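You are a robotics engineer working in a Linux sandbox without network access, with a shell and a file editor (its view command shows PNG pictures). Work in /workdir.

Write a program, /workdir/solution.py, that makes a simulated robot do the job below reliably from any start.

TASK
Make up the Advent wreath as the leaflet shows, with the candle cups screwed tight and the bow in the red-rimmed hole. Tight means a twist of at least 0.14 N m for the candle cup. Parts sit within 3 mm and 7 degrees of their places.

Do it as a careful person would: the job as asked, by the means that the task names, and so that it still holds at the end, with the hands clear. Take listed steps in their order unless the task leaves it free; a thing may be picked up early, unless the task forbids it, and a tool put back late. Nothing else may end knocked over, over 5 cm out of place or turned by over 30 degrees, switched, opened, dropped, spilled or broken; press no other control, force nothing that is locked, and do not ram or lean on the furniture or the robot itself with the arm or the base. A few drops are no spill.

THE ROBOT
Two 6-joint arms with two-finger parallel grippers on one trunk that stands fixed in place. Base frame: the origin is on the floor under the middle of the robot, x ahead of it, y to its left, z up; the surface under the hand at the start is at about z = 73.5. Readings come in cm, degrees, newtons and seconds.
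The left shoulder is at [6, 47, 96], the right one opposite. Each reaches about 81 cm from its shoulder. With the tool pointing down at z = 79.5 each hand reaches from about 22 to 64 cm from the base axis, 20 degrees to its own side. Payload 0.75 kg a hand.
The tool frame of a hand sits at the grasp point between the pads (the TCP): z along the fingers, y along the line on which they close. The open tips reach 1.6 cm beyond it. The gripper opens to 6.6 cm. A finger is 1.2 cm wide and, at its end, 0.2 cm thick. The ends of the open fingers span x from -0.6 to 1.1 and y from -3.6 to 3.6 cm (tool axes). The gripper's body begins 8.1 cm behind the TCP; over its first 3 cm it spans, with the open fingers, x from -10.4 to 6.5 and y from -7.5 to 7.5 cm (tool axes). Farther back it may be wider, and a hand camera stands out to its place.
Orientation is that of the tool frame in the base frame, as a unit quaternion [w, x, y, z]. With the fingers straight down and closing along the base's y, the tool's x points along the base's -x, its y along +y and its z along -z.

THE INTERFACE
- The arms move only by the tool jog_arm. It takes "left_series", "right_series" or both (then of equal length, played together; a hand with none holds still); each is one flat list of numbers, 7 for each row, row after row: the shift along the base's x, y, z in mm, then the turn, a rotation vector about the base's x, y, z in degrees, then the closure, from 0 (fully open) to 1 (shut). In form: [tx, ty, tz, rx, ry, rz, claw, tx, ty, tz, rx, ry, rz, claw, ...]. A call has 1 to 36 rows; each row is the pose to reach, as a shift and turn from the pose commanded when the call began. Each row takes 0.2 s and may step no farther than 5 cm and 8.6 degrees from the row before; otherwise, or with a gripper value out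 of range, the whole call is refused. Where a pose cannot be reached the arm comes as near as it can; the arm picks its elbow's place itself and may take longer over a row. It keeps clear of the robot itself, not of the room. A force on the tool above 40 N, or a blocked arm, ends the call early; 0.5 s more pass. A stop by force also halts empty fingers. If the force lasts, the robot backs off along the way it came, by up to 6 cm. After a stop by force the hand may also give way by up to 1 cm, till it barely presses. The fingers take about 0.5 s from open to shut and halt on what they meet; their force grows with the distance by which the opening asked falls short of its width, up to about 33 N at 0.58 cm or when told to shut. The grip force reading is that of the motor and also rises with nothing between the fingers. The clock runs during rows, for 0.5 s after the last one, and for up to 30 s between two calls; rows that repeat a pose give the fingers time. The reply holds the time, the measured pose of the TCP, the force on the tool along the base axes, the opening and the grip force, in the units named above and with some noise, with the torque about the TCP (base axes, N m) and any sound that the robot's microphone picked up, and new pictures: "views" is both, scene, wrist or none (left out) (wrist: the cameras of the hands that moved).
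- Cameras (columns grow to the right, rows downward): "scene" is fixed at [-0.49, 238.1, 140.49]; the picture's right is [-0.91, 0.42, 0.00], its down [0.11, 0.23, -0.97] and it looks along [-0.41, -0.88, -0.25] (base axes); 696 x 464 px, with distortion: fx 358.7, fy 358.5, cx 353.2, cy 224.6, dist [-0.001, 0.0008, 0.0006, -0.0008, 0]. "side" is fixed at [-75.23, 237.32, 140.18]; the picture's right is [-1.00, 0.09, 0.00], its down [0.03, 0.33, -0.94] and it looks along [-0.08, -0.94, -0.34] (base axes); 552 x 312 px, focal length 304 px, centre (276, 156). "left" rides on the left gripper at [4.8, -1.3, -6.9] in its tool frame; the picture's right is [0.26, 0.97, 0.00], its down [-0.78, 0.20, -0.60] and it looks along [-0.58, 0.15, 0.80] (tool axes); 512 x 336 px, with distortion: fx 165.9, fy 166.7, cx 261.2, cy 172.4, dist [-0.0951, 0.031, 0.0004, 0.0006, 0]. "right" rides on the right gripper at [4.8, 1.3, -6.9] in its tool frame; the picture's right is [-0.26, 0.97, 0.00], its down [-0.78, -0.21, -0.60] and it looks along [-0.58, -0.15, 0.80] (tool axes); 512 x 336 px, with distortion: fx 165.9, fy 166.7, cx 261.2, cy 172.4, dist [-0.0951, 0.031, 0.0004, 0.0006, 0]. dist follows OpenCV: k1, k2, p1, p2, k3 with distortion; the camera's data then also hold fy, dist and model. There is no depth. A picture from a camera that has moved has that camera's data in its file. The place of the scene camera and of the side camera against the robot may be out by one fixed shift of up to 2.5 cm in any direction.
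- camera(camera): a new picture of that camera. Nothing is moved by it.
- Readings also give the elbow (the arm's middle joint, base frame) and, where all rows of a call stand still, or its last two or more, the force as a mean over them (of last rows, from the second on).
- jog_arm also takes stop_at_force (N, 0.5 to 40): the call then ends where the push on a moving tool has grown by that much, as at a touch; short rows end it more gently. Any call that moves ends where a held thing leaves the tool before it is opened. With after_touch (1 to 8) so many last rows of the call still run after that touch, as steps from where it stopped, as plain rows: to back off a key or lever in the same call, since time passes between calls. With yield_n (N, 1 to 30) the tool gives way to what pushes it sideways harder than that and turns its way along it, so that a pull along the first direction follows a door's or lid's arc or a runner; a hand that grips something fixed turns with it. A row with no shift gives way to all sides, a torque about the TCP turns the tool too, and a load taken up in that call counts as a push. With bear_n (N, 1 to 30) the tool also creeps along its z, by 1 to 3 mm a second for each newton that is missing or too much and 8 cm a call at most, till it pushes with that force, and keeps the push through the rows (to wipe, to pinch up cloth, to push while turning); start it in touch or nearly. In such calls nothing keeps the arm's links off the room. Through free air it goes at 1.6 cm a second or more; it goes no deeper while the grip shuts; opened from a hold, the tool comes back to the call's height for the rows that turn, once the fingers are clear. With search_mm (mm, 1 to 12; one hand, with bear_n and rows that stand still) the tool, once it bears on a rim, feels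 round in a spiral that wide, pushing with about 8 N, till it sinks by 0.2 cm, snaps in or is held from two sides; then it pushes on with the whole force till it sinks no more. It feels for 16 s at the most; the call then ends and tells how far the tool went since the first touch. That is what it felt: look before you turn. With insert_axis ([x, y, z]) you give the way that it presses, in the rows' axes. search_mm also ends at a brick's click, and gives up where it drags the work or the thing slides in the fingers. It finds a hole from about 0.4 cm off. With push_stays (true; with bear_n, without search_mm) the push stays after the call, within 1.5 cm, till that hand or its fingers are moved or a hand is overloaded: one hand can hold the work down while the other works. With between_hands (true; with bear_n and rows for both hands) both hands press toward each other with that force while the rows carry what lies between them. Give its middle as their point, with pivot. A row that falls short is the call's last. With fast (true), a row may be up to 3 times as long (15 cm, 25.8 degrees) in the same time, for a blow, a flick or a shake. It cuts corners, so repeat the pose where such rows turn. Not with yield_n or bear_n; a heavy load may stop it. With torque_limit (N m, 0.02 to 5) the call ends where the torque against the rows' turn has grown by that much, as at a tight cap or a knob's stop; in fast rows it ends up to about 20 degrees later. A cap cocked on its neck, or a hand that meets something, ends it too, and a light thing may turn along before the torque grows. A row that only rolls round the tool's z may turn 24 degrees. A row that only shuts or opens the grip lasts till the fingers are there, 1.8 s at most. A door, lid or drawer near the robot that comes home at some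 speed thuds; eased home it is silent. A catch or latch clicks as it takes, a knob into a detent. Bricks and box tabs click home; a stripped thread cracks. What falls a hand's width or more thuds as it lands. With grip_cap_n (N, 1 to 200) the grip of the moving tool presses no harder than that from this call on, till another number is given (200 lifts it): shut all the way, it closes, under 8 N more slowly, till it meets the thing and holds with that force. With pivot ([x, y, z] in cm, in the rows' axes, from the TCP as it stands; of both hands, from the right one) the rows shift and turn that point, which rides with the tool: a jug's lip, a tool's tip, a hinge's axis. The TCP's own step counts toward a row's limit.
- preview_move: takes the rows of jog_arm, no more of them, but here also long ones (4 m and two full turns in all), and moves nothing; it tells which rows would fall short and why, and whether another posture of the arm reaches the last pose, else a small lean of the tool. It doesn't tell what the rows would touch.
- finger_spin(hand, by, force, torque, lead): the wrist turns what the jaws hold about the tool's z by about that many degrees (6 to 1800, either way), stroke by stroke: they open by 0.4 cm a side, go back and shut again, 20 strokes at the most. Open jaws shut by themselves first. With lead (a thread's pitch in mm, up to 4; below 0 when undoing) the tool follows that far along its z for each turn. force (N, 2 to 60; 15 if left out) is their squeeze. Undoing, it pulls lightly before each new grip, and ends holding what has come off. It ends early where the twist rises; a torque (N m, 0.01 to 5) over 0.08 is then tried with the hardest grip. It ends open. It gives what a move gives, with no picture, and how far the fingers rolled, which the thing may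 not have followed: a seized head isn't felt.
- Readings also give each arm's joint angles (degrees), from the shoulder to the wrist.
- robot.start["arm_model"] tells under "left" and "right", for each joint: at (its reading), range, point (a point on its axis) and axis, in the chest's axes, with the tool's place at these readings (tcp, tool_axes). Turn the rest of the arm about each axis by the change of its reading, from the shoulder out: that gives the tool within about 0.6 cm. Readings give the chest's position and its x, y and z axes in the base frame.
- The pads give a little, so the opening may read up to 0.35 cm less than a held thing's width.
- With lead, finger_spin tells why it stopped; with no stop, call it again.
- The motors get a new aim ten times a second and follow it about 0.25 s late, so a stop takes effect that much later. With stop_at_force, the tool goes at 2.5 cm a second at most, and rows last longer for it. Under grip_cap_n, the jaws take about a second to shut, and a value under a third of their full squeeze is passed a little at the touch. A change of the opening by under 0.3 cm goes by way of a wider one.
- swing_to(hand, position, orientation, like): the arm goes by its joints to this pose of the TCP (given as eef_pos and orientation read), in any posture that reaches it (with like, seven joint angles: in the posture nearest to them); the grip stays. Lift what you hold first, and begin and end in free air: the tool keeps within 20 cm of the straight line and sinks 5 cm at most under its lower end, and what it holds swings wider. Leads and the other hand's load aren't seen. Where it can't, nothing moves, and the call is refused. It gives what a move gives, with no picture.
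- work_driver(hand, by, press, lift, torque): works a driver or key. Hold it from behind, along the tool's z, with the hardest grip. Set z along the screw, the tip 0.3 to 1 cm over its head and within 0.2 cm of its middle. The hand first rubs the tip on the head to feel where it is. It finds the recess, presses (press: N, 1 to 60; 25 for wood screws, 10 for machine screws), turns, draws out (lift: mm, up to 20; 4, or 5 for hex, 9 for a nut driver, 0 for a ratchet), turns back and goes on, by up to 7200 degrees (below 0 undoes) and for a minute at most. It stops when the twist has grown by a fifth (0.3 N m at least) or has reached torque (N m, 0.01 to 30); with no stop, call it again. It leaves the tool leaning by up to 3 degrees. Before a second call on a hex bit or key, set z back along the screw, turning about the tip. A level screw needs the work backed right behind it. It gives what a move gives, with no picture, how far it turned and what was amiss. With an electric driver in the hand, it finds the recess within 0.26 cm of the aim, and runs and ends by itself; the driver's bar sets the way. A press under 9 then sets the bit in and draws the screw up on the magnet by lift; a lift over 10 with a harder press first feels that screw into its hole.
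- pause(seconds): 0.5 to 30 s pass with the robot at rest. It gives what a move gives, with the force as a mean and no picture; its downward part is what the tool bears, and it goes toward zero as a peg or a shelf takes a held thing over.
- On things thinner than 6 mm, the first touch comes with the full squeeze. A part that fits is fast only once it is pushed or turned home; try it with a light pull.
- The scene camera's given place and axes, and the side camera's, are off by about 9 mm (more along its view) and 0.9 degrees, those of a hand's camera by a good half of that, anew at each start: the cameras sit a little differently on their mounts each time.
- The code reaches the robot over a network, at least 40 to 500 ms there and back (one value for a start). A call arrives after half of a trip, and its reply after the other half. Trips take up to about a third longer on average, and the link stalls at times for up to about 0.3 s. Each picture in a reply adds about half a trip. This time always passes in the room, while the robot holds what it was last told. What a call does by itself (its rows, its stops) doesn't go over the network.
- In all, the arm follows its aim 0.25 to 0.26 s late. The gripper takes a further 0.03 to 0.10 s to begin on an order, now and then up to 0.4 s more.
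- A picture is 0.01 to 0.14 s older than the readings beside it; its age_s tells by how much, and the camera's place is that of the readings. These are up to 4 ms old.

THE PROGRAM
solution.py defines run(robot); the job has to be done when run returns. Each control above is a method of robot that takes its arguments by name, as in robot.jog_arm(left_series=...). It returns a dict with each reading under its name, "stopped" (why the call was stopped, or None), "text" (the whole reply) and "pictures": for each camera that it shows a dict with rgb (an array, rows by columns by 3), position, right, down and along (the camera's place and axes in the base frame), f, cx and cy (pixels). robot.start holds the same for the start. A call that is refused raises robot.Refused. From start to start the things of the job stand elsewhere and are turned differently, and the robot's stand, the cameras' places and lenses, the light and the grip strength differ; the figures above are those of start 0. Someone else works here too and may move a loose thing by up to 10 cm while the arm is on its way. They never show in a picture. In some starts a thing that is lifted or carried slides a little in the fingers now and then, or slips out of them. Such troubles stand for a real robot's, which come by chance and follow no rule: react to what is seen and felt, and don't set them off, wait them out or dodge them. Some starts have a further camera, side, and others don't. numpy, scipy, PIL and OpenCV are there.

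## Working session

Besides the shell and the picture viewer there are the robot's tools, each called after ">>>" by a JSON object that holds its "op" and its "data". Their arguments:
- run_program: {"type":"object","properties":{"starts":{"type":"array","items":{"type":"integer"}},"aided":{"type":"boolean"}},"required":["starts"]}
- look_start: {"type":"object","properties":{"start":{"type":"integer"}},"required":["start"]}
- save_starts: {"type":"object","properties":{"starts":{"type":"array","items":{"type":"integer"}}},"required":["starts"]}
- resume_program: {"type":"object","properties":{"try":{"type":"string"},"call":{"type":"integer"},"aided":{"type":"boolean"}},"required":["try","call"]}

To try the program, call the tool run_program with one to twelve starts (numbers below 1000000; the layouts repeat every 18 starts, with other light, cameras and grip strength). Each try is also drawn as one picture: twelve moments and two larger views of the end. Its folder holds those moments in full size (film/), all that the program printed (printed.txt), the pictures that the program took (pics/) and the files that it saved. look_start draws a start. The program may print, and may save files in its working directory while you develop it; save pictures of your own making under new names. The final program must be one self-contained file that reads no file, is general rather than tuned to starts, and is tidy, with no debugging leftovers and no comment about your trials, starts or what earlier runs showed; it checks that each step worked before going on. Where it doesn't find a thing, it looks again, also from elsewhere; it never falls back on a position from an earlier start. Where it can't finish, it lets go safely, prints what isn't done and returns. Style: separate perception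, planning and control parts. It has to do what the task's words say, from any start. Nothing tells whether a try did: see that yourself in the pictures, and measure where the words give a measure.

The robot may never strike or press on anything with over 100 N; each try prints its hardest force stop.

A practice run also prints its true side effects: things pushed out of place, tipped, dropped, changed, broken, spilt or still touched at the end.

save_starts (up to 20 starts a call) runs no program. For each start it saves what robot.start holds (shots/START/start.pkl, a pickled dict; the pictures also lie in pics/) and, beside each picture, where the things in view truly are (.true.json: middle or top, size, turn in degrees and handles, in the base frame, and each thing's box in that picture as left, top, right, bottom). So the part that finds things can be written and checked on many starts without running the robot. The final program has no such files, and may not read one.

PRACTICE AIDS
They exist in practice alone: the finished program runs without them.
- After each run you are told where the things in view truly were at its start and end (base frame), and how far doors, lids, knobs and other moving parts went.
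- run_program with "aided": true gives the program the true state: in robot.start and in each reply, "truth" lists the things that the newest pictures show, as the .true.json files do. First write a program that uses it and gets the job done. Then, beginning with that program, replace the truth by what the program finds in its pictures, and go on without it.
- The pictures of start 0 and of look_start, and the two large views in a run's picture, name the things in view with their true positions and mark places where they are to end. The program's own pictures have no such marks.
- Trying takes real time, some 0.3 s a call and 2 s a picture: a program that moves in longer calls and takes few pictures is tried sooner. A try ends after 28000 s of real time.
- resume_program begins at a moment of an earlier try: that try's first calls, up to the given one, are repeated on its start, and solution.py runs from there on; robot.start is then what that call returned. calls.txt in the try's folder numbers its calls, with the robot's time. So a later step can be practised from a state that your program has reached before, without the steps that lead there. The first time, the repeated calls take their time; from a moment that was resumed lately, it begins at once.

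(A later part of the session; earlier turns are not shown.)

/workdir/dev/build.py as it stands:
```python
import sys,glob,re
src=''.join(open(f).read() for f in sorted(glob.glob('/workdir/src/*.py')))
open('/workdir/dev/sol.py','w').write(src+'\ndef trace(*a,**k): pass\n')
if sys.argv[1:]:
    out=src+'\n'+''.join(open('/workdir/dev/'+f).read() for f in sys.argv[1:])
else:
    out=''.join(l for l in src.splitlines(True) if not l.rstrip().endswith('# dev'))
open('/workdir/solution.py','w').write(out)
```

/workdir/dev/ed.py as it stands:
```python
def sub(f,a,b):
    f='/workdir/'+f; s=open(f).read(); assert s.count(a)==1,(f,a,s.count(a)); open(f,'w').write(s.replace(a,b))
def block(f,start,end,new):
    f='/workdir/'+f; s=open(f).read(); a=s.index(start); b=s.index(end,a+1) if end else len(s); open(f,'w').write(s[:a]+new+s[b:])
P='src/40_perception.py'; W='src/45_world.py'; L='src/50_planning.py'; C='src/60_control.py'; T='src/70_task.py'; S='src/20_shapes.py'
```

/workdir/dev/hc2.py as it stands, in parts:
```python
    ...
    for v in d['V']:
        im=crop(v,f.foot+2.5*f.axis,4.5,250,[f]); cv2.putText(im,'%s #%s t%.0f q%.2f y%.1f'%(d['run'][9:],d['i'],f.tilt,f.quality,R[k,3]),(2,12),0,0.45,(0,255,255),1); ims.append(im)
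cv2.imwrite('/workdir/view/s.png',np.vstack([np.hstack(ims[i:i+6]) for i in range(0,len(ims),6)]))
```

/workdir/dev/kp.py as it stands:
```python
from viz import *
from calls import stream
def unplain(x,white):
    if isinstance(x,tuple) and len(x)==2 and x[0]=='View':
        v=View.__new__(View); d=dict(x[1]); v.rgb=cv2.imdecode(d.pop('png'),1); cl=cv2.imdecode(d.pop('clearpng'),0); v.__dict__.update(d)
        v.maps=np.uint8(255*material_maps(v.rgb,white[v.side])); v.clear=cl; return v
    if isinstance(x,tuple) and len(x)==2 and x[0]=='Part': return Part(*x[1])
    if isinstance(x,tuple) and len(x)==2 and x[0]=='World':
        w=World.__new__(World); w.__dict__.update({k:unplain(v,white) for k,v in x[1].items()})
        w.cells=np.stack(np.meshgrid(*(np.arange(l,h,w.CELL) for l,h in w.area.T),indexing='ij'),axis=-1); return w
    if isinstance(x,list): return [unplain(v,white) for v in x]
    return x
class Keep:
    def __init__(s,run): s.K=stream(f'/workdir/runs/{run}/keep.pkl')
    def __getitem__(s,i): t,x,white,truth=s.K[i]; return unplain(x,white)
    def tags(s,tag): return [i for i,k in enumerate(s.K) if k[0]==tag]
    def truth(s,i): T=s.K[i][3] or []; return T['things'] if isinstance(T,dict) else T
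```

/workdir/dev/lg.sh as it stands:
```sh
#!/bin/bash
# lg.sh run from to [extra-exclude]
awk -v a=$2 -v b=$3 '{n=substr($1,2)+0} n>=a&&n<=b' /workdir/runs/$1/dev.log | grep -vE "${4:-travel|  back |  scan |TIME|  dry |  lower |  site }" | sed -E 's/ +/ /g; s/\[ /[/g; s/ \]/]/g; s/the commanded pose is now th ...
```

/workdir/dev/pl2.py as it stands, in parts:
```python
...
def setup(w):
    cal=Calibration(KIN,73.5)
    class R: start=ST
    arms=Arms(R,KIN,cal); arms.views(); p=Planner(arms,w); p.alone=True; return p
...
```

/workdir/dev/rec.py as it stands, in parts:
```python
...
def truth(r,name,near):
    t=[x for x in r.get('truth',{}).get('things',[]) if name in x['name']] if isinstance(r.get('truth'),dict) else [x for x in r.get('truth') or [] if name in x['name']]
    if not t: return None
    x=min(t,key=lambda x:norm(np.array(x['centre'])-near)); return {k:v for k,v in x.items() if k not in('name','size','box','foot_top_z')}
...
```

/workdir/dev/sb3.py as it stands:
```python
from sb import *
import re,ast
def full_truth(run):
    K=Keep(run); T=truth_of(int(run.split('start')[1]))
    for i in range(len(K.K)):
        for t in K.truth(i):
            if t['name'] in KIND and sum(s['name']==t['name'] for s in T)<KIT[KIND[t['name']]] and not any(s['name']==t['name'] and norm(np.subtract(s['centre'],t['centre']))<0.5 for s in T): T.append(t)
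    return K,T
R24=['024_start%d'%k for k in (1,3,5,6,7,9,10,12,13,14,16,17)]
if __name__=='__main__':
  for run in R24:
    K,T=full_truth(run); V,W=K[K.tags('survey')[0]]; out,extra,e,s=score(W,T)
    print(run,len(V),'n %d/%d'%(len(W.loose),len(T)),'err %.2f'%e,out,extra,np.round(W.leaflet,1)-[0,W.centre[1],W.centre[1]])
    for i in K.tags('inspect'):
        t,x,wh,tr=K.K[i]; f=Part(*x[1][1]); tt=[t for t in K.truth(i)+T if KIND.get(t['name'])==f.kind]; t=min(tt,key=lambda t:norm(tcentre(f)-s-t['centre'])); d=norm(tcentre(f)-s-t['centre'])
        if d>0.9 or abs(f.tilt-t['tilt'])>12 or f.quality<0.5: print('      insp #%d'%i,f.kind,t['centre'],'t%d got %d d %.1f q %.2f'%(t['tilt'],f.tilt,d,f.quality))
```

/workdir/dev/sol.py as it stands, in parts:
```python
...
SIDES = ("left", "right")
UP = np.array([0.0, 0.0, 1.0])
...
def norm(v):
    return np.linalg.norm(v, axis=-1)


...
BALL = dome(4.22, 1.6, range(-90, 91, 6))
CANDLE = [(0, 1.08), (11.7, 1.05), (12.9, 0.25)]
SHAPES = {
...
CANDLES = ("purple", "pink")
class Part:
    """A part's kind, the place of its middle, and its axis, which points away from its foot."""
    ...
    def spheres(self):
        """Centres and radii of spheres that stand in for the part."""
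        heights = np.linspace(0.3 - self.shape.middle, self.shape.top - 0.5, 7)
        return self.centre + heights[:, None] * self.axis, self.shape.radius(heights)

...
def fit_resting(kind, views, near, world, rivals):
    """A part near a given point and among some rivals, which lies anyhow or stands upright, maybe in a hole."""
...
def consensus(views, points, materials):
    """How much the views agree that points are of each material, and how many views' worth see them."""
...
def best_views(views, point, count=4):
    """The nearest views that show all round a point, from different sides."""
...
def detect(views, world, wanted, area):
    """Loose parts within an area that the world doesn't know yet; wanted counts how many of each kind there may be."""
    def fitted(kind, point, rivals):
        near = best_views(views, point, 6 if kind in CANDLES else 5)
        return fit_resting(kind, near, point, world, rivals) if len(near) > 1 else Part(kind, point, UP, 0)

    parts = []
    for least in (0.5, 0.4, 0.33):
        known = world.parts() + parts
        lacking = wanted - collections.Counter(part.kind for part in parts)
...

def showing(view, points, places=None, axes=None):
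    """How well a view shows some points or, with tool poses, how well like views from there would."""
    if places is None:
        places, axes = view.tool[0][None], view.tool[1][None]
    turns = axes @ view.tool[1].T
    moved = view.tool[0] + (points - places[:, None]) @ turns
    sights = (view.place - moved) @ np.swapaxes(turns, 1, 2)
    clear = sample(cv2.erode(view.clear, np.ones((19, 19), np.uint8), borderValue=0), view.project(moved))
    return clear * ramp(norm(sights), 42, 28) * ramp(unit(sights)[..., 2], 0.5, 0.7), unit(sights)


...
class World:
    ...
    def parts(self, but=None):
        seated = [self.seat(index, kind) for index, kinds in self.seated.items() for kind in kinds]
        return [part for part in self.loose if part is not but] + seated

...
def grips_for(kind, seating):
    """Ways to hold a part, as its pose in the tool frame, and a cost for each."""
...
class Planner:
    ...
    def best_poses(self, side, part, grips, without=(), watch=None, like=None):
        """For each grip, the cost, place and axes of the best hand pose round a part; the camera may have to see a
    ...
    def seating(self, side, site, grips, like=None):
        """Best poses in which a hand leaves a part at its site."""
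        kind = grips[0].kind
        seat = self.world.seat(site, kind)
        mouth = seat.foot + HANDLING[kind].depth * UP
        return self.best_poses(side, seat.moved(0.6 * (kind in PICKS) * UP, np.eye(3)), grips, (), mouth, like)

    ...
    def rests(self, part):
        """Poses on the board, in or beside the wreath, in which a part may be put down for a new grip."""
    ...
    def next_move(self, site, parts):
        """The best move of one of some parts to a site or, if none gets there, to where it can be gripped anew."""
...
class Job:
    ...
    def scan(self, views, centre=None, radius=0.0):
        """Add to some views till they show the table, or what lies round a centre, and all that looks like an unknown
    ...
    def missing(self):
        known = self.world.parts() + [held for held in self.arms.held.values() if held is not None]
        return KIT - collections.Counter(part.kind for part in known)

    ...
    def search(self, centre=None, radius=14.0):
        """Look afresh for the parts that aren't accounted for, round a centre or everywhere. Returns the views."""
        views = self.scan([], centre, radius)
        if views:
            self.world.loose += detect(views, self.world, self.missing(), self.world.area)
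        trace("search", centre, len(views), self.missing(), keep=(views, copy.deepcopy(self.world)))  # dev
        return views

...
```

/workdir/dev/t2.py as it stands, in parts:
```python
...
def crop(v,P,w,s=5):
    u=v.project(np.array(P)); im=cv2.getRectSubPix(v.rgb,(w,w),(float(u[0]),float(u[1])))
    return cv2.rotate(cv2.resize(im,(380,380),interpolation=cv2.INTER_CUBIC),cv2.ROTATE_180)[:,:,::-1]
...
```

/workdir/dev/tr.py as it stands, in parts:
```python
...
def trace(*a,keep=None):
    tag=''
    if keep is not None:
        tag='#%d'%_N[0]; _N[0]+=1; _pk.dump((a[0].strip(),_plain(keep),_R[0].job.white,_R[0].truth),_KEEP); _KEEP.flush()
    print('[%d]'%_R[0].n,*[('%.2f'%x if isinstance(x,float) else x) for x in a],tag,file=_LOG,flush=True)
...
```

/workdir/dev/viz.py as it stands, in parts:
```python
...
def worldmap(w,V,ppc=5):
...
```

```bash
cd /workdir/dev; export OMP_NUM_THREADS=1; cat > ed1.py <<'E'
from ed import *
sub(S,'CANDLE = [(0, 1.08), (11.7, 1.05), (12.9, 0.25)]','CANDLE = [(0, 0.88), (0.5, 1.05), (11.7, 1.05), (12.9, 0.25)]')
sub(P,'''        near = best_views(views, point, 6 if kind in CANDLES else 5)
        return fit_resting(kind, near, point, world, rivals) if len(near) > 1 else Part(kind, point, UP, 0)
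''','''        near = best_views(views, point, 6 if kind in CANDLES else 5)
        part = fit_resting(kind, near, point, world, rivals) if len(near) > 1 else Part(kind, point, UP, 0)
        if kind in CANDLES and part.quality > 0:
            part.quality *= kind == CANDLES[consensus(near, part.spheres()[0], CANDLES)[0].sum(axis=1).argmax()]
        return part
''')
sub(P,'''def showing(view''','''def recheck(views, world, parts):
    """Bring some loose parts up to date where the views show them well, and drop those that are gone."""
    for part in parts:
        near = best_views(views, part.centre, 5)
        if len(near) > 1:
            found = fit_resting(part.kind, near, part.centre, world, world.parts(part))
            trace("    recheck", part.kind, found.centre - part.centre, round(part.quality, 2), round(found.quality, 2))  # dev
            if found.quality > max(0.45, 0.8 * part.quality):
                world.loose[world.loose.index(part)] = found
            elif found.quality < 0.2:
                world.loose.remove(part)


def showing(view''')
sub(T,'''        views = self.scan([], centre, radius)
        if views:
            self.world.loose += detect(views, self.world, self.missing(), self.world.area)
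''','''        world, views = self.world, self.scan([], centre, radius)
        if views:
            recheck(views, world, [part for part in world.loose if centre is None or norm(part.centre - centre) < radius])
            views = self.scan(views, centre, radius)
            world.loose += detect(views, world, self.missing(), world.area)
''')
E
python3 ed1.py; python3 build.py tr.py; cat pl2.py; ./lg.sh 025_start25 770 812; ./lg.sh 025_start20 700 750
```

```text
from kp import *
from calls import *
import sys
def setup(w):
    cal=Calibration(KIN,73.5)
    class R: start=ST
    arms=Arms(R,KIN,cal); arms.views(); p=Planner(arms,w); p.alone=True; return p
if __name__=='__main__':
  K=Keep('025_start20'); V,w=K[115]
  w.seated.pop(2); w.seated.pop(7)
  for i in (90,93,94,97):
    f=K[i][1]; w.loose=[q for q in w.loose if q.kind!='cone']+[f]; p=setup(w); g,c=grips_for('cone',False)
    print(i,f.centre,f.axis,w.board,'rack dist',w.slab_distance(f.centre[None],w.to_rack,99))
    for p.leeway in (0.15,0.5,1.0,2):
        cost,pl,ax=p.best_poses('right',f,g,(f,)); m=p.next_move(2,[f]); print('  ',p.leeway,np.isfinite(cost).sum(),len(cost),cost.min(),m and m.cost)
[770] pregrasp [-0.08 -0.11 0.01] 0.72 #100
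[772] at [-0. -0.03 0.02] [-5.1 11.7 2.7] 
[773] gap 2.85 33.30 
[779] held foot [0.07 -0.11 0.02] tilt 1.70 q 0.70 offset [0.02 -0.09 0.25] #102
[781] landed [1.04 0.86 -1.25] [-6.8 4.7 7.1] 
[782] swayed [4.26 0.19 -4.04] [-2.1 1. 2.7] 
[783] swayed [3.95 0.73 -8.28] [-5.5 2.8 7.5] 
[785] held foot [-0.15 0.31 0.03] tilt 7.10 q 0.77 offset [0.04 -0.09 0.24] #104
[788] held foot [0.01 0.01 -0.05] tilt 0.60 q 0.76 offset [0.08 -0.03 0.26] #106
[790] landed [0.63 -0.36 -1.67] [-6.6 3.7 6.9] 
[791] swayed [2.47 0.5 -3.56] [-2.5 1.9 3.7] 
[792] swayed [1.97 1.01 -11.16] [-5.5 3.4 5.2] 
[793] in [1.94 1.27 -13.54] [-7.4 7.4 9.5] 
[794] in [2.58 1.5 -15.86] [-10.7 7.4 11.5] 
[795] in [2.45 1.58 -18.87] [-8.9 8.3 14.5] 
[798] confirm [0.04 -0.16 0.23] 0.59 ([44.2, 14.2, 78.4], -147.0, 0) None #107
[798] STEP 7 gold 
[803] inspect gold [43.16 -43.97 76.3] [0.31 -0.04 0.12] 48 0.88 #108
[803] TROUBLE the part is out of reach 
[804] STEP 7 gold 
[806] inspect gold [43.17 -43.99 76.22] [0.01 -0.02 -0.08] 55 0.82 #109
[806] TROUBLE the part is out of reach 
[807] STEP 7 gold 
[809] inspect gold [43.28 -44.01 76.29] [0.1 -0.03 0.07] 49 0.87 #110
[809] TROUBLE the part is out of reach 
[810] STEP 7 gold 
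[812] inspect gold [43.25 -44. 76.29] [-0.03 0.02 -0.01] 53 0.78 #111
[812] TROUBLE the part is out of reach 
[700] swayed [1.83 -0.63 -4.28] [-5.1 3.4 5.9] 
[701] swayed [1.48 -0.47 -11.6] [-2.8 1.9 4.8] 
[702] in [1.47 -0.6 -16.89] [-3.8 3.9 5.] 
[703] in [1.48 -0.76 -18.65] [-3.4 3.3 6.] 
[706] confirm [-0.09 -0.03 -0.16] 0.49 ([46.0, 11.2, 78.4], -31.0, 0) None #89
[706] STEP 2 cone 
[712] inspect cone [56.1 -30.18 75.43] [-0.09 0.17 0.08] 114 0.45 #90
[712] TROUBLE the part is out of reach 
[713] STEP 2 cone 
[715] inspect cone [56.34 -30.94 76.28] [0.23 -0.76 0.86] 118 0.58 #91
[715] move right 12.40 0.15 [0.19 0.01 0.88] [-0.84 -0.26 0.48] [40.47 3.78 75.53] 
[717] pregrasp [0.05 0.4 0.09] 0.54 #92
[719] at [0.12 0.04 0.49] [7.3 2. 10.2] 
[720] gap 0.00 25.90 
[720] TROUBLE the fingers missed the cone 
[722] STEP 2 cone 
[725] inspect cone [56.14 -30.79 75.38] [-0.2 0.16 -0.9] 99 0.52 #93
[725] TROUBLE the part is out of reach 
[726] STEP 2 cone 
[728] inspect cone [56.13 -30.91 75.35] [-0.01 -0.12 -0.03] 96 0.62 #94
[728] TROUBLE the part is out of reach 
[729] STEP 2 cone 
[732] inspect cone [56.2 -30.82 75.23] [0.07 0.09 -0.12] 99 0.60 #95
[732] TROUBLE the part is out of reach 
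[733] STEP 2 cone 
[736] inspect cone [56.15 -30.86 75.29] [-0.05 -0.04 0.05] 98 0.53 #96
[736] TROUBLE the part is out of reach 
[737] STEP 2 cone 
[739] inspect cone [56.11 -30.91 75.38] [-0.04 -0.05 0.09] 97 0.55 #97
[739] TROUBLE the part is out of reach 
[740] STEP 2 cone 
[742] inspect cone [56.4 -31.64 76.09] [0.28 -0.74 0.71] 100 0.57 #98
[742] move right 16.60 1.00 [0.2 -0.01 0.89] [-0.93 0.26 0.25] [40.47 0.28 75.53] 
[744] pregrasp [-0.34 0.38 0.16] 0.56 #99
[746] at [0.16 -0.01 0.53] [10.8 1.4 10.] 
[747] gap 0.00 17.00 
[747] TROUBLE the fingers missed the cone 
[749] STEP 2 cone 
```

```bash
cd /workdir/dev; export OMP_NUM_THREADS=1; cat > v12.py <<'E'
from sb3 import *
ims=[]
for a in sys.argv[1:]:
    run,ii=a.split(':'); K=Keep(run); V0,w=K[K.tags('survey')[0]]; wm=worldmap(w,V0,10)
    for i in ii.split(','):
        x=K[int(i)]; V,f=x[0],x[1]
        for v in V[:2]:
            im=crop(v,f.centre,7,400,[f]); cv2.putText(im,'%s #%s t%.0f q%.2f'%(run[9:],i,f.tilt,f.quality),(2,12),0,0.45,(0,255,255),1); ims.append(im)
        c=(int((w.area[1,1]-f.centre[1])*10),int((w.area[1,0]-f.centre[0])*10)); ims.append(cv2.resize(cv2.getRectSubPix(wm,(200,200),c),(400,400)))
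        T=[t for t in K.truth(int(i)) if norm(np.subtract(t['centre'],f.centre))<9]; print(run,i,f.centre,f.axis,[(t['name'],t['centre'],t['tilt'],t['yaw']) for t in T])
while len(ims)%3: ims.append(0*ims[0])
cv2.imwrite('/workdir/view/s.png',np.vstack([np.hstack(ims[i:i+3]) for i in range(0,len(ims),3)]))
E
python3 v12.py 025_start25:109 025_start20:94
```

```text
025_start25 109 [ 43.17 -43.99  76.22] [0.09 0.82 0.57] [('red bauble pick', [50.9, -40.1, 75.6], 70, -10.0), ('gold bauble pick', [42.9, -44.9, 75.3], 55, -1.0)]
025_start20 94 [ 56.13 -30.91  75.35] [-0.21  0.97 -0.1 ] [('pine cone pick', [56.7, -30.7, 75.9], 94, 0.0), ('red bauble pick', [51.2, -27.0, 75.6], 70, 42.0)]
```

View /workdir/view/s.png

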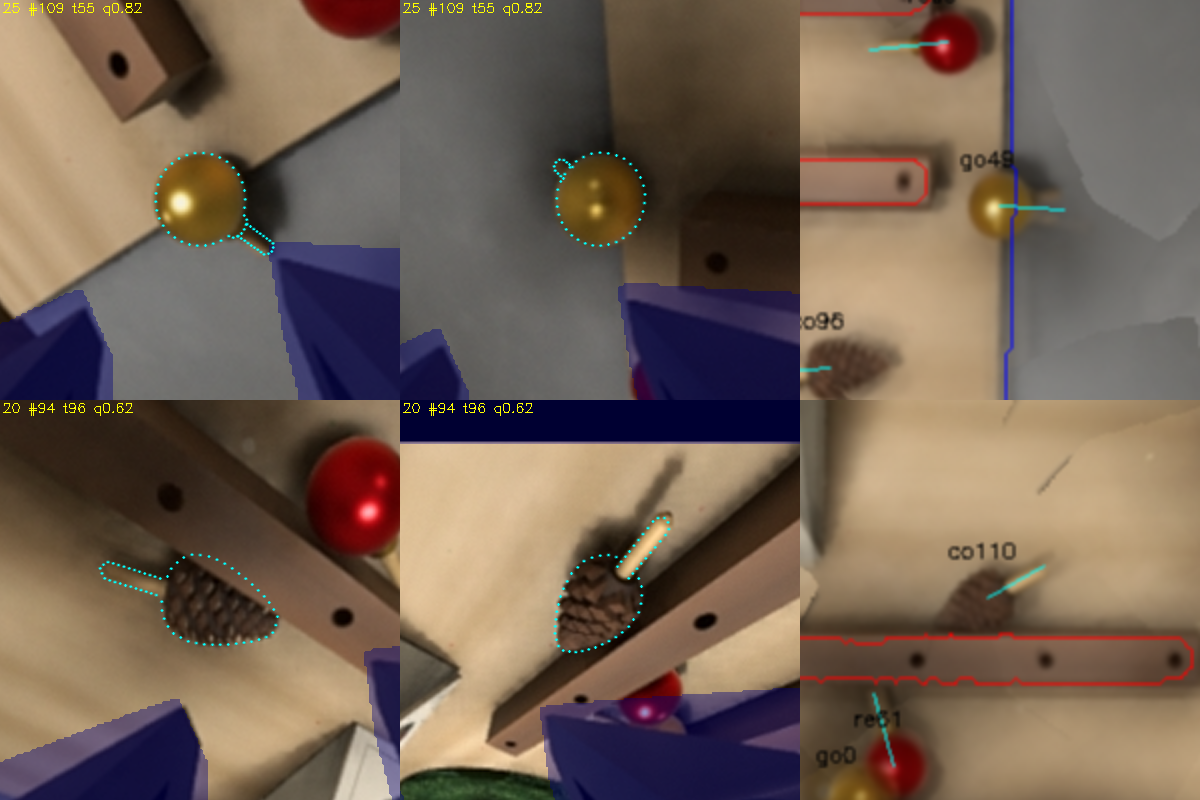

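```bash
cd /workdir/dev; export OMP_NUM_THREADS=1; cat > pl3.py <<'E'
from pl2 import *
K=Keep('025_start25'); print(K.tags('search'),K.tags('survey')); V,w=K[max(K.tags('search')+K.tags('survey'))]
print(w.seated,[(p.kind,p.centre.round(1)) for p in w.loose])
f=K[109][1]; w.loose=[q for q in w.loose if q.kind in('red','purple','pink')]+[f]; w.seated={8:['cup'],5:['cup'],12:['cup'],1:['cup'],0:['bow'],9:['cone'],11:['cone'],4:['cone'],2:['cone']}
p=setup(w); g,c=grips_for('gold',False); print(w.centre,w.leaflet)
for p.leeway in (0.15,0.5,1.0):
    cost,pl,ax=p.best_poses('right',f,g,(f,)); m=p.next_move(7,[f]); print('  ',p.leeway,np.isfinite(cost).sum(),len(cost),cost.min(),m and m.cost)
    gs,cs=grips_for('gold',True); print([np.round(p.seating(s,7,gs)[0],1) for s in SIDES], len(list(p.rests(f))))
E
python3 pl3.py; grep -n "site \[" ../runs/025_start25/dev.log | tail -3 | cut -c1-200; grep -n "STEP\|wreath" ../runs/025_start25/dev.log | tail -32
```

```text
[50, 55, 61] [1]
{8: ['cup'], 5: ['cup'], 12: ['cup']} [('bow', array([ 39.8, -22.3,  78. ])), ('gold', array([ 24.1, -30.8,  76.2])), ('red', array([ 57.3, -19.7,  76.2])), ('cone', array([ 66.2, -36.1,  76.1])), ('purple', array([54.2, 20.3, 81.8])), ('purple', array([54.2, 37. , 81.6])), ('cone', array([ 50.8, -23.6,  76.2])), ('purple', array([54.2, 31.5, 81.7])), ('cone', array([ 37.7, -30.8,  76.1])), ('pink', array([54.2, 25.8, 81.2])), ('red', array([ 51.1, -41.4,  76.3])), ('gold', array([ 42.8, -43.9,  76.2])), ('cone', array([ 34.8, -35.5,  76. ])), ('cup', array([40.6, 11. , 80.1]))]
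[49.34  2.9  77.68] [np.float64(58.5), np.float64(-20.962481275593447), np.float64(20.537518724406553)]
   0.15 191 251 0.042053978901761116 None
[array([inf, inf, inf, inf, inf, inf, inf, inf, inf, inf, inf, inf]), array([inf, inf, inf, inf, inf, inf, inf, inf, inf, inf, inf, inf])] 64
   0.5 218 251 0.042053978901761116 None
[array([inf, inf, inf, inf, inf, inf, inf, inf, inf, inf, inf, inf]), array([inf, inf, inf, inf, inf, inf, inf, inf, inf, inf, inf, inf])] 64
   1.0 235 251 0.042053978901761116 None
[array([inf, inf, inf, inf, inf, inf, inf, inf, inf, inf, inf, inf]), array([inf, inf, inf, inf, inf, inf, inf, inf, inf, inf, inf, inf])] 64
716:[779]     site [ 0.02 -0.1   0.25] [-0.09  0.08 -0.13] [0.9  0.96] [49.7   2.91 77.68] 0.92 #101
722:[785]     site [ 0.04 -0.09  0.24] [-0.07  0.1  -0.1 ] [0.94 0.97] [49.69  2.9  77.68] 0.95 #103
725:[788]     site [ 0.09 -0.05  0.25] [-0.06  0.09 -0.08] [0.92 0.97] [49.75  2.93 77.68] 1.51 #105
69:[68] STEP 8 cup 
103:[107] STEP 8 cup 
161:[183] STEP 5 cup 
226:[263] STEP 12 cup 
286:[348] STEP 12 cup 
293:[352] STEP 12 cup 
319:[380] STEP 1 cup 
415:[496] STEP 1 cup 
449:[527] STEP 1 cup 
484:[555] STEP 1 cup 
526:[589]   wreath [49.34  2.9  77.68] 1.36 #60
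542:[599] STEP 1 cup 
561:[616] STEP 0 bow 
587:[643] STEP 9 cone 
614:[671] STEP 11 cone 
638:[697] STEP 4 cone 
655:[716] STEP 4 cone 
683:[744] STEP 2 cone 
703:[766] STEP 2 cone 
735:[798] STEP 7 gold 
742:[804] STEP 7 gold 
748:[807] STEP 7 gold 
754:[810] STEP 7 gold 
760:[813] STEP 7 gold 
766:[816] STEP 7 gold 
772:[819] STEP 7 gold 
778:[822] STEP 7 gold 
784:[825] STEP 7 gold 
790:[828] STEP 7 gold 
796:[831] STEP 6 gold 
802:[834] STEP 6 gold 
808:[837] STEP 6 gold 
```

```bash
cd /workdir/dev; W=210 ./lg.sh 025_start25 380 600 "travel|  scan |TIME|  dry |  lower " | sed -E 's/head pan, tilt: \[[^]]*\] \/ //; s/stops so far: 1, the hardest at 46 N \/ //' | awk 'NR<45 || !/ turned | back /' | head -150
```

```text
[380] confirm [-0.15 -0.15 0.39] 0.86 ([33.6, -10.5, 79.1], 113.0, 0) None #39
[380] STEP 1 cup 
[384] inspect cup [62.11 33.03 77.36] [0.13 0.07 -0.01] 0 0.85 #40
[384] move left 0.30 0.15 [0. 0. 0.85] [0. 0. -1.] None 
[386] pregrasp [0.05 -0.03 0.02] 0.78 #41
[388] at [0.05 -0.08 0.01] [0.1 0.3 2.1] 
[389] gap 2.60 18.60 
[395] site [-0.03 -0.02 -0.01] [-0.02 0.05 0.07] [1.03 0.81] [41.81 -1.46 77.68] 5.17 #42
[395] held foot [0.01 -0.01 0.] tilt 4.50 q 0.66 offset [-0.04 -0.02 0.04] #43
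[398] site [-0.04 -0.04 -0.01] [-0.03 0.04 0.06] [1. 0.8] [41.8 -1.48 77.68] 4.96 #44
[398] held foot [0.04 -0.1 0.02] tilt 2.90 q 0.65 offset [-0.05 -0.04 0.04] #45
[402] landed [-0.17 -1.11 -2.34] [0.9 -2.7 2.5] 
[403] felt [-0.48 -0.45 -7.69] the left tool went since the first touch: [0.01, -0.02, -0.17] / head pan, tilt: [0.2, 50.5] 
[405] span [-65. 57.] lean 4.65 [0.07 0. -0.31] [56.67 40.38 77.93 0.68 66.2 56.94] 
[407] back [-0.73 -0.47 -0.28] [-6.1 10.6 5.8] 
[408] back [-0.22 0.03 -0.26] [-5.7 9.9 2.1] 
[409] back [-0.05 0.02 -0.14] [-5.1 7.1 1.5] 
[411] turned 11 11 True twist 0.13 excess -0.02 [0. 0.01 -0.15] 2.64 
[412] turned 109 121 True twist 0.16 excess 0.02 [0.02 0.09 -0.18] 2.64 
[414] back [-0.05 -0.14 -0.08] [-6.2 8.4 1.4] 
[416] turned 12 133 True twist 0.10 excess -0.05 [-0.16 -0.17 -0.06] 2.57 
[417] turned 108 241 True twist 0.15 excess 0.01 [0.03 0.5 -0.14] 2.55 
[419] back [-0.08 0.01 0.] [-6.3 9. 1.6] 
[421] turned 11 253 True twist 0.12 excess -0.03 [-0.05 0.01 0.02] 2.57 
[422] !! stopped in row 28 (left hand): the torque grew by the amount asked;  
[422] turned 107 361 False twist -0.21 excess -0.35 [0.05 0.45 -0.06] 2.54 
[424] back [0.46 0.82 -0.35] [-6.5 9.1 2.2] 
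[425] back [0.07 0.15 -0.08] [-6. 9.3 1.2] 
[427] turned 2 364 True twist 0.09 excess -0.06 [0.06 0.07 -0.09] 2.57 
[428] turned 3 367 True twist 0.13 excess -0.02 [0.05 0.06 -0.09] 2.57 
[429] turned 3 370 True twist 0.11 excess -0.03 [0.05 0.07 -0.09] 2.52 
[430] turned 3 373 True twist 0.11 excess -0.03 [0.04 0.08 -0.1] 2.57 
[430] crept -0.03 6 0.14 
[432] back [0.01 -0.03 -0.16] [-6.7 9.2 2.5] 
[434] turned 11 385 True twist 0.09 excess -0.06 [-0.11 -0.09 -0.16] 2.55 
[435] !! stopped in row 15 (left hand): the force on the tool passed its limit at 46 N ;  
[435] turned 49 434 False twist -0.12 excess -0.25 [0.11 0.53 0.01] 2.61 
[436] turned 2 437 True twist 0.15 excess 0.02 [-0.09 0.2 0.54] 2.57 
[437] turned 3 440 True twist 0.13 excess -0.01 [-0.17 0. 0.64] 2.57 
[438] turned 2 443 True twist 0.14 excess 0.00 [-0.11 0.09 0.65] 2.56 
[439] turned 2 446 True twist 0.11 excess -0.02 [-0.09 0.06 0.73] 2.56 
[439] crept -0.01 7 0.13 
[441] back [-0.09 0.26 0.48] [-7.9 11.3 2.8] 
[442] back [-0.21 0.03 0.08] [-8.5 8.9 1.9] 
[473] !! stopped in row 28 (left hand): the torque grew by the amount asked;  
[483] crept 0.12 18 0.14 
[488] !! stopped in row 7 (left hand): the torque grew by the amount asked;  
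[493] crept 0.27 19 0.13 
[496] confirm [0.05 0.06 -0.17] -0.05 ([33.0, 6.7, 79.1], 165.0, 0) None #46
[496] STEP 1 cup 
[499] inspect cup [33.7 6.57 79.87] [1.09 0.33 -0.16] 0 0.70 #47
[499] move right 2.30 0.15 [-0.03 0. 0.85] [-0.17 0. -0.98] None 
[501] pregrasp [-0.14 0.09 -0.02] 0.60 #48
[503] at [0.11 0.03 -0.01] [-4.9 -13.7 1.6] 
[504] gap 2.53 19.10 
[510] site [-0.03 0.02 -0.01] [-0.02 -0.11 0.] [0.16 0.27] [43.74 -4.9 77.68] -3.98 #49
[515] !! stopped in row 7 (right hand): the held thing left the tool;  
[515] TROUBLE stopped in row 7 (right hand): the held thing left the tool;  
[527] search [38.02 5.77 86.36] 7 Counter() #50
[527] STEP 1 cup 
[530] inspect cup [33.47 6.06 80.03] [0.02 0.09 0.02] 0 0.88 #51
[530] move left 1.50 0.15 [0. 0. 1.05] [0. 0. -1.] None 
[531] pregrasp [-0.05 -0.06 -0.02] 0.82 #52
[533] at [-0.05 -0.03 -0.07] [-0.3 -0.7 1.7] 
[534] gap 2.52 18.50 
[539] site [-0. 0. -0.] [0.05 -0.02 -0.08] [0. -0.21] [44.39 -6.13 77.68] -7.44 #53
[542] site [0.01 -0.01 0.] [0.04 0.08 0.14] [0. -0.23] [45.37 -5.44 77.68] -9.33 #54
[543] !! stopped in row 5 (left hand): the held thing left the tool;  
[543] TROUBLE stopped in row 5 (left hand): the held thing left the tool;  
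[555] search [40.45 4.56 87.85] 7 Counter() #55
[555] STEP 1 cup 
[558] inspect cup [38.98 5.26 80.04] [0.11 0.02 0.05] 0 0.76 #56
[558] move left 4.40 0.15 [-0.03 0. 0.85] [-0.17 0. -0.98] None 
[560] pregrasp [-0.04 0.03 -0.03] 0.88 #57
[562] at [-0.02 -0.06 -0.11] [-0.4 -0.3 3.] 
[563] gap 2.54 17.80 
[569] site [-0.04 -0.14 0.02] [0.02 0.03 0.06] [-0.33 -0.44] [46.9 -5.41 77.68] -7.72 #58
[574] site [0.01 0.01 0.] [0.31 0.07 0.49] [0.28 0.] [47.94 -7.74 77.68] -13.43 #59
[578] !! heard: thud / stopped in row 5 (left hand): the held thing left the tool;  
[578] SCAN TROUBLE stopped in row 5 (left hand): the held thing left the tool;  
[579] SCAN TROUBLE the cup slipped out 
[589] wreath [49.34 2.9 77.68] 1.36 #60
[591] TROUBLE the cup slipped out 
[599] search [42.01 9.15 83.27] 5 Counter() #61
[599] STEP 1 cup 
```

```bash
cd /workdir/dev; f(){ W=200 ./lg.sh 025_start$1 $2 $3 "  scan |TIME|  dry " | sed -E 's/head pan, tilt: \[[^]]*\] \/ //; s/stops so far: 1, the hardest at 4. N \/ //'; echo; }; f 20 104 156; f 23 436 450; f 28 290 303; f 30 436 444; f 28 355 363
```

```text
[105] back [-0.01 -0.1 -0.16] [16.2 13.3 -3.2] 
[107] turned -7 -31 True twist -0.10 excess -0.06 [0.12 -0.01 0.32] 2.52 
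[108] turned 0 -31 True twist 0.08 excess 0.15 [0.22 0.07 0.35] 2.52 
[110] back [-0.11 0.02 0.04] [16.4 14.1 -2.3] 
[111] TROUBLE the fingers missed the cup 
[113] STEP 8 cup 
[114] travel right 1 [40. 30. 85. -5. 43. 12.] [0.3 0.3 0.2 -0.3 0.2 0.4] 
[115] travel right 1 [56. 54. 45. -28. 87. 133.] [0.1 -0.3 0.6 0.5 -0.3 0.2] 
[115] inspect cup [49.59 -8.7 79.59] [0.31 0.07 0.23] 0 -0.36 #11
[115] TROUBLE the cup is no longer there 
[117] travel right 1 [27. -21. 118. 0. 83. 27.] [-0. 0. -0.3 0. 0. 0.1] 
[118] travel left 1 [48. 32. 73. -2. 63. 46.] [0.3 0.1 -0.1 -0.3 0.3 0.2] 
[119] travel left 1 [27. -21. 118. 0. 83. 27.] [0.3 0.1 -0.2 -0.2 0.1 0.3] 
[120] travel right 1 [50. 27. 82. -24. 60. -34.] [0.1 0. 0.1 0. -0.1 0.1] 
[121] travel right 1 [16. 31. 73. 31. 75. -85.] [-0.4 0. 0.1 -0.2 0. -0.2] 
[122] travel right 1 [46. 36. 69. -6. 63. 125.] [0.2 0.3 -0.7 -0.2 0.4 0.2] 
[123] travel right 1 [29. 44. 52. 8. 83. 119.] [-0.4 -0.2 0.3 -0.1 -0. -0.1] 
[123] search [49.27 -8.77 79.35] 5 Counter() #12
[123] STEP 8 cup 
[124] travel right 1 [27. -21. 118. 0. 83. 27.] [0.6 0.1 0. 0. 0.1 0.5] 
[125] travel left 1 [48. 20. 116. -24. 60. 72.] [-0. -0.2 0.1 -0. -0.6 -0.] 
[126] travel left 1 [17. 28. 103. 14. 78. 112.] [-0.2 0.2 -0.3 -0.1 0.5 -0.2] 
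[126] inspect cup [32.49 30.58 76.05] [-0.02 -0.18 0.47] 0 0.75 #13
[126] move left 3.30 0.15 [0.04 0. 0.86] [0.26 0. -0.97] [38.05 -0.24 76.3] 
[127] travel left 1 [32. 21. 115. 0. 60. 1.] [-0.2 -0.2 0.2 0.1 0. -0.2] 
[127] pregrasp [-0.07 -0.04 -0.01] 0.78 #14
[129] at [-0.02 -0.03 0.02] [2.4 0. 3.5] 
[130] gap 2.56 18.30 
[132] in hand [-0.13 -0.03 -0.32] 4.90 0.66 #15
[134] travel left 2 [53. 45. 70. 11. 54. 137.] [0.1 0.1 -0.1 -0.3 -0. 0.2] 
[136] lower 0.25 0.23 [37.94 -0.01 77.78] [0.1 0.7 2.2] 2.55 
[137] lower 0.50 0.63 [37.87 0.08 77.38] [-2.7 2.6 2.5] 2.55 
[138] lower 0.75 0.72 [37.9 0.01 77.28] [0.3 0.4 2.8] 2.55 
[139] lower 1.00 1.02 [37.9 -0. 76.98] [-0.5 -0.2 2.5] 2.55 
[140] lower 1.25 1.18 [37.89 -0.03 76.82] [0. 0.8 4.7] 2.55 
[141] lower 1.50 1.20 [37.89 -0.05 76.8] [-2.2 4.3 7.4] 2.55 
[143] STEP 8 cup 
[144] travel left 1 [27. -21. 118. 0. 83. 27.] [-0.2 0.4 -0.3 0.1 0.3 -0.1] 
[145] travel right 1 [62. 36. 79. -17. 57. 70.] [0.4 0.5 -1.1 0.1 0.9 -0.4] 
[146] travel right 1 [39. 54. 55. 31. 76. 138.] [-0.2 0.3 -0.7 -0.7 0.6 0.5] 
[146] inspect cup [37.78 -0.22 76.06] [-0.1 0.09 -0.24] 0 0.77 #16
[146] move right 0.50 0.15 [0. 0. 0.85] [0. 0. -1.] None 
[147] travel right 1 [56. 53. 52. 0. 75. 56.] [0.2 0.5 -1.1 -0.1 0.9 0.3] 
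[147] pregrasp [0.1 -0.03 0.04] 0.70 #17
[149] at [0.01 -0.01 -0.11] [2.2 2. 2.9] 
[150] gap 2.55 18.10 
[152] travel right 1 [41. 68. 20. 0. 92. -4.] [-0.1 -1.8 0.4 0.2 0.3 0.4] 
[154] travel left 2 [65. 53. 72. -93. 36. 11.] [-0.5 0.1 0. -0.4 -0.1 0.5] 
[155] !! stopped in row 5 (right hand): the force on the tool passed its limit at 40 N ;  
[155] TROUBLE stopped in row 5 (right hand): the force on the tool passed its limit at 40 N ;  

[437] landed [0.59 0.36 -2.71] [-4.8 -6. 4.9] 
[438] swayed [0.53 0.13 -7.4] [-0.7 -2.6 1.5] 
[439] swayed [0.84 0.16 -8.99] [-8.2 -11.7 9.4] 
[440] in [1.03 -0.14 -10.79] [-6.9 -10.1 13.6] 
[441] in [1.14 -0.15 -12.66] [-5.8 -13.4 16.5] 
[442] in [1.66 0.16 -14.54] [-0.9 -8.6 19.1] 
[443] !! stopped in row 1 (right hand): the force on the tool passed its limit at 40 N ;  
[445] confirm [-0.09 0.02 0.1] 0.82 ([29.1, 0.2, 77.8], 16.0, 0) ([41.1, 0.1, 76.3], -90.0, 0) #39
[445] STEP 9 cone 
[446] travel left 1 [27. -21. 118. 0. 83. 27.] [0.6 0.8 -0.7 -0.2 0.3 0.5] 
[447] travel right 1 [-5. 49. 55. 29. 96. -103.] [-0.2 -0.2 -0.9 0.3 0.4 0.4] 
[449] travel right 2 [34. 31. 95. -47. 62. -27.] [0.1 -0.1 -0.2 0.2 -0.2 -0.1] 
[449] inspect cone [59.37 -38.19 76.1] [4.12 0.13 -2.18] 95 0.74 #40
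[449] TROUBLE the cone has moved 
[450] STEP 9 cone 

[290] site [-0.04 0.03 -0.02] [0.06 -0.11 -0.05] [0.97 0.73] [42.04 0.43 77.62] -0.27 #29
[290] held foot [0. 0.18 -0.03] tilt 3.10 q 0.66 offset [-0.02 0.02 -0.07] #30
[294] landed [1.39 1.33 2.14] [0.1 0.5 5.9] 
[295] !! the left tool went since the first touch: [-0.27, 0.37, -0.48] / stopped in row 2 (left hand): it sank and bears again, or is held from two sides;  
[295] felt [-0.58 2.98 -2.62] the left tool went since the first touch: [-0.27, 0.37, -0.48] / stopped in row 2 (left hand): it sank and bears again, or is held from two sides;  
[297] site [0. 0. 0.] [0.01 -0. 0.01] [0. 0.] [42.84 -0.24 77.62] 2.50 #31
[299] travel right 2 [33. 27. 136. 128. 47. -88.] [0. 0.3 -0. -0.3 0.1 -0.3] 
[301] site [0. -0.26 0.14] [0.02 0.08 0.14] [0.3 0.35] [43.84 -0.55 77.62] 5.55 #32
[301] held foot [-0.23 0.14 -0.15] tilt 5.70 q 0.52 offset [-0.02 -0.23 0.2] #33
[302] !! stopped in row 2 (left hand): the force on the tool passed its limit at 40 N ;  
[302] TROUBLE stopped in row 2 (left hand): the force on the tool passed its limit at 40 N ;  

[437] turned 11 986 True twist 0.07 excess -0.07 [-0.02 0.09 -0.16] 2.56 
[438] !! stopped in row 28 (left hand): the torque grew by the amount asked;  
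[438] turned 107 1094 False twist -0.17 excess -0.31 [0.06 -0.16 -0.24] 2.56 
[440] back [0.29 -0.62 1.54] [-2.9 5.8 3.1] 
[441] back [0.31 -0.64 1.55] [3.6 -7.3 13.4] 
[442] back [0.31 -0.62 1.59] [-2.7 2.5 19.8] 
[443] !! stopped in row 1 (left hand): the force on the tool passed its limit at 40 N ;  
[443] TROUBLE the fingers missed the cup 

[355] site [-0. 0.05 0.01] [-0.01 -0.07 0.05] [0.97 0.84] [47.71 4.86 77.62] 7.13 #44
[355] held foot [-0.07 0.05 -0.03] tilt 1.90 q 0.80 offset [-0.02 0.04 0.06] #45
[358] landed [1.48 -0.5 1.87] [-0.9 -1.4 8.9] 
[359] felt [-0.45 2.87 1.48] the right tool went since the first touch: [-0.18, 0.07, -0.05] / stops so far: 1, the hardest at 40 N 
[361] site [0. 0.05 0.03] [-0.03 -0.09 0.04] [0.92 0.74] [47.71 4.86 77.62] 7.31 #46
[361] held foot [0.22 -0.02 -0.12] tilt 4.20 q 0.68 offset [-0.01 0.03 0.07] #47
[362] travel right 1 [52. 42. 71. -2. 55. -15.] [-1.7 0.2 2.2 -0.3 0.2 0.1] 
[362] TROUBLE the right arm fell short 
```

```bash
cd /workdir/dev; export OMP_NUM_THREADS=1; cat cs.py; python3 cs.py 025_start30 436 444; python3 cs.py 025_start20 150 157; ./lg.sh 025_start20 80 111 "  scan |TIME|  dry "; python3 v12.py 025_start20:11
```

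```text
from calls import stream
import sys,numpy as np
np.set_printoptions(precision=2,suppress=True,linewidth=200)
def show(run,a,b):
    for n,name,kw,r in stream(f'/workdir/runs/{run}/calls.pkl'):
        if a<=n<=b:
            for s in ('left','right'):
                if s+'_series' in kw:
                    R=np.reshape(kw[s+'_series'],(-1,7))
                    print(n,s[0],len(R),'last',R[-1].round(1).tolist(),{k:v for k,v in kw.items() if 'series' not in k},'| t %.1f'%r['time'],r[s+'_eef_pos'],'gap',r[s+'_finger_gap'],r[s+'_grasp_force'],'F',r[s+'_wrist_force'],'T',r[s+'_wrist_torque'],(r['stopped'] or '')[:60])
if __name__=='__main__': show(sys.argv[1],int(sys.argv[2]),int(sys.argv[3]))
436 l 1 last [0.0, 0.0, 0.0, 0.0, 0.0, 0.0, 1.0] {'grip_cap_n': 40} | t 1461.8 [32.1, -3.08, 80.62] gap 2.56 33.4 F [0.1, -0.9, 4.6] T [0.17, 0.09, 0.02] 
437 l 3 last [2.2, -4.4, 4.3, -0.7, -0.4, -12.0, 1.0] {'torque_limit': 0.3} | t 1463.2 [32.12, -3.1, 80.62] gap 2.56 32.7 F [-6.7, 12.6, 2.6] T [0.04, 0.11, 0.06] 
438 l 28 last [-3.4, -7.4, -0.3, -0.4, -1.3, -110.8, 1.0] {'torque_limit': 0.12} | t 1470.7 [32.27, -3.44, 80.59] gap 2.56 33.4 F [8.9, -15.4, 2.0] T [0.29, -0.2, -0.2] stopped in row 28 (left hand): the torque grew by the amount
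439 l 1 last [0.0, 0.0, 0.0, 0.0, 0.0, 0.0, 0.5] {} | t 1472.0 [32.28, -3.46, 80.59] gap 3.57 0.0 F [3.6, -6.0, -0.5] T [0.08, 0.01, -0.13] 
440 l 23 last [2.9, -0.3, 8.6, -0.5, -1.9, 119.7, 0.5] {} | t 1477.3 [32.38, -3.81, 82.31] gap 3.57 0.0 F [-2.9, 5.8, 3.1] T [0.05, 0.01, 0.09] 
441 l 6 last [-2.3, 4.9, -12.5, 0.0, -0.0, 0.0, 0.5] {} | t 1479.3 [32.39, -3.8, 82.31] gap 3.57 0.4 F [3.6, -7.3, 13.4] T [0.29, 0.26, 0.09] 
442 l 6 last [-2.4, 5.0, -12.6, 0.0, -0.0, 0.0, 0.5] {} | t 1481.2 [32.39, -3.77, 82.33] gap 3.54 0.1 F [-2.7, 2.5, 19.8] T [0.28, 0.31, 0.15] 
443 l 1 last [0.0, 0.0, 0.0, 0.0, 0.0, 0.0, 1.0] {'grip_cap_n': 40} | t 1482.2 [31.44, -3.83, 82.17] gap 0.39 0.1 F [0.6, 1.0, 0.2] T [-0.09, -0.11, -0.05] stopped in row 1 (left hand): the force on the tool passed i
444 l 3 last [0.0, 0.0, 0.0, 0.0, 0.0, 0.0, 0.8] {} | t 1483.5 [31.51, -3.67, 82.28] gap 1.56 0.0 F [0.0, 1.4, 1.2] T [0.12, 0.05, -0.03] 
150 r 4 last [0.0, 0.0, 0.0, 0.0, 0.0, 0.0, 1.0] {'grip_cap_n': 20} | t 465.0 [37.78, 0.61, 77.5] gap 2.55 18.1 F [1.1, 1.5, 4.4] T [0.1, 0.06, 0.1] 
151 r 10 last [2.7, 4.5, 70.1, 2.0, -1.3, 0.2, 1.0] {} | t 467.9 [37.61, 0.46, 82.2] gap 2.55 18.1 F [0.6, -0.1, -5.1] T [0.06, -0.08, 0.1] 
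152 r 11 last [135.3, -77.2, -3.1, -2.1, -3.3, 45.2, 1.0] {} | t 471.1 [51.17, -6.39, 85.27] gap 2.55 18.5 F [-23.0, -19.3, 5.8] T [-0.02, -0.03, -0.1] 
153 l 18 last [117.5, -391.8, -149.9, 50.7, -63.1, -107.4, 0.9] {} | t 475.9 [39.03, -3.09, 86.93] gap 0.61 0.0 F [-2.8, 6.8, 3.3] T [-0.04, 0.0, 0.15] 
154 l 4 last [73.0, -26.1, -30.8, -0.5, -0.2, 0.3, 0.9] {} | t 477.6 [46.37, -5.7, 83.63] gap 0.61 0.0 F [-5.3, 9.5, 3.4] T [0.0, -0.1, 0.09] 
155 r 7 last [1.8, 0.7, 2.3, 0.3, -0.9, 0.2, 1.0] {} | t 479.4 [50.77, -5.58, 85.52] gap 2.55 18.2 F [12.9, 10.1, -2.5] T [-0.06, 0.04, 0.0] stopped in row 5 (right hand): the force on the tool passed 
156 l 7 last [-36.9, 21.9, 30.7, -0.8, -0.4, 0.2, 0.9] {} | t 481.7 [43.02, -3.4, 86.02] gap 0.61 0.0 F [4.9, -9.1, -4.4] T [0.03, 0.06, -0.11] 
157 r 12 last [-27.5, -24.4, 39.5, 1.0, -1.0, -0.4, 1.0] {} | t 485.0 [48.18, -7.94, 89.84] gap 2.55 18.5 F [14.9, 13.3, -0.7] T [-0.1, 0.06, -0.07] 
[82] landed [0.15 -0.09 -1.92] [1.4 1. 3.5] 
[83] felt [0.28 1.35 -5.01] the right tool went since the first touch: [0.05, 0.16, -0.11] / head pan, tilt: [-17.1, 57.5] 
[85] travel left 2 [27. -21. 118. 0. 83. 27.] [0.4 0.1 -0.2 -0.2 0.3 0.6] 
[85] span [0. -8.] lean 4.95 [0.21 -0.11 -0.44] [40.04 62.94 35.5 3.73 84.78 53.55] 
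[87] back [-0.49 0.58 -0.44] [3.3 2.6 0.7] 
[88] back [-0.29 0.23 -0.47] [15.8 12.4 0.4] 
[89] back [-0.25 0.1 -0.46] [14.8 13. -1.1] 
[91] turned -8 -8 True twist -0.18 excess -0.30 [-0.33 0.07 -0.35] 2.43 
[92] turned 0 -8 True twist 0.04 excess 0.08 [-0.2 0.13 -0.26] 2.43 
[94] back [-0.09 -0.09 -0.37] [15. 12.1 -3.] 
[95] back [-0.06 0.01 -0.05] [13.7 11.6 -2.9] 
[97] turned -7 -16 True twist -0.12 excess -0.16 [-0.04 0.09 0.05] 2.51 
[98] turned 0 -16 True twist 0.04 excess 0.07 [-0.02 0.09 0.05] 2.51 
[100] back [0.06 0. -0.01] [15.1 11.9 -1.8] 
[102] turned -7 -23 True twist -0.18 excess -0.21 [-0.04 0. -0.12] 2.53 
[103] turned 0 -23 True twist -0.03 excess 0.00 [-0.01 0.01 -0.1] 2.53 
[105] back [-0.01 -0.1 -0.16] [16.2 13.3 -3.2] 
[107] turned -7 -31 True twist -0.10 excess -0.06 [0.12 -0.01 0.32] 2.52 
[108] turned 0 -31 True twist 0.08 excess 0.15 [0.22 0.07 0.35] 2.52 
[110] back [-0.11 0.02 0.04] [16.4 14.1 -2.3] 
[111] TROUBLE the fingers missed the cup 
025_start20 11 [49.59 -8.7  79.59] [0. 0. 1.] []
```

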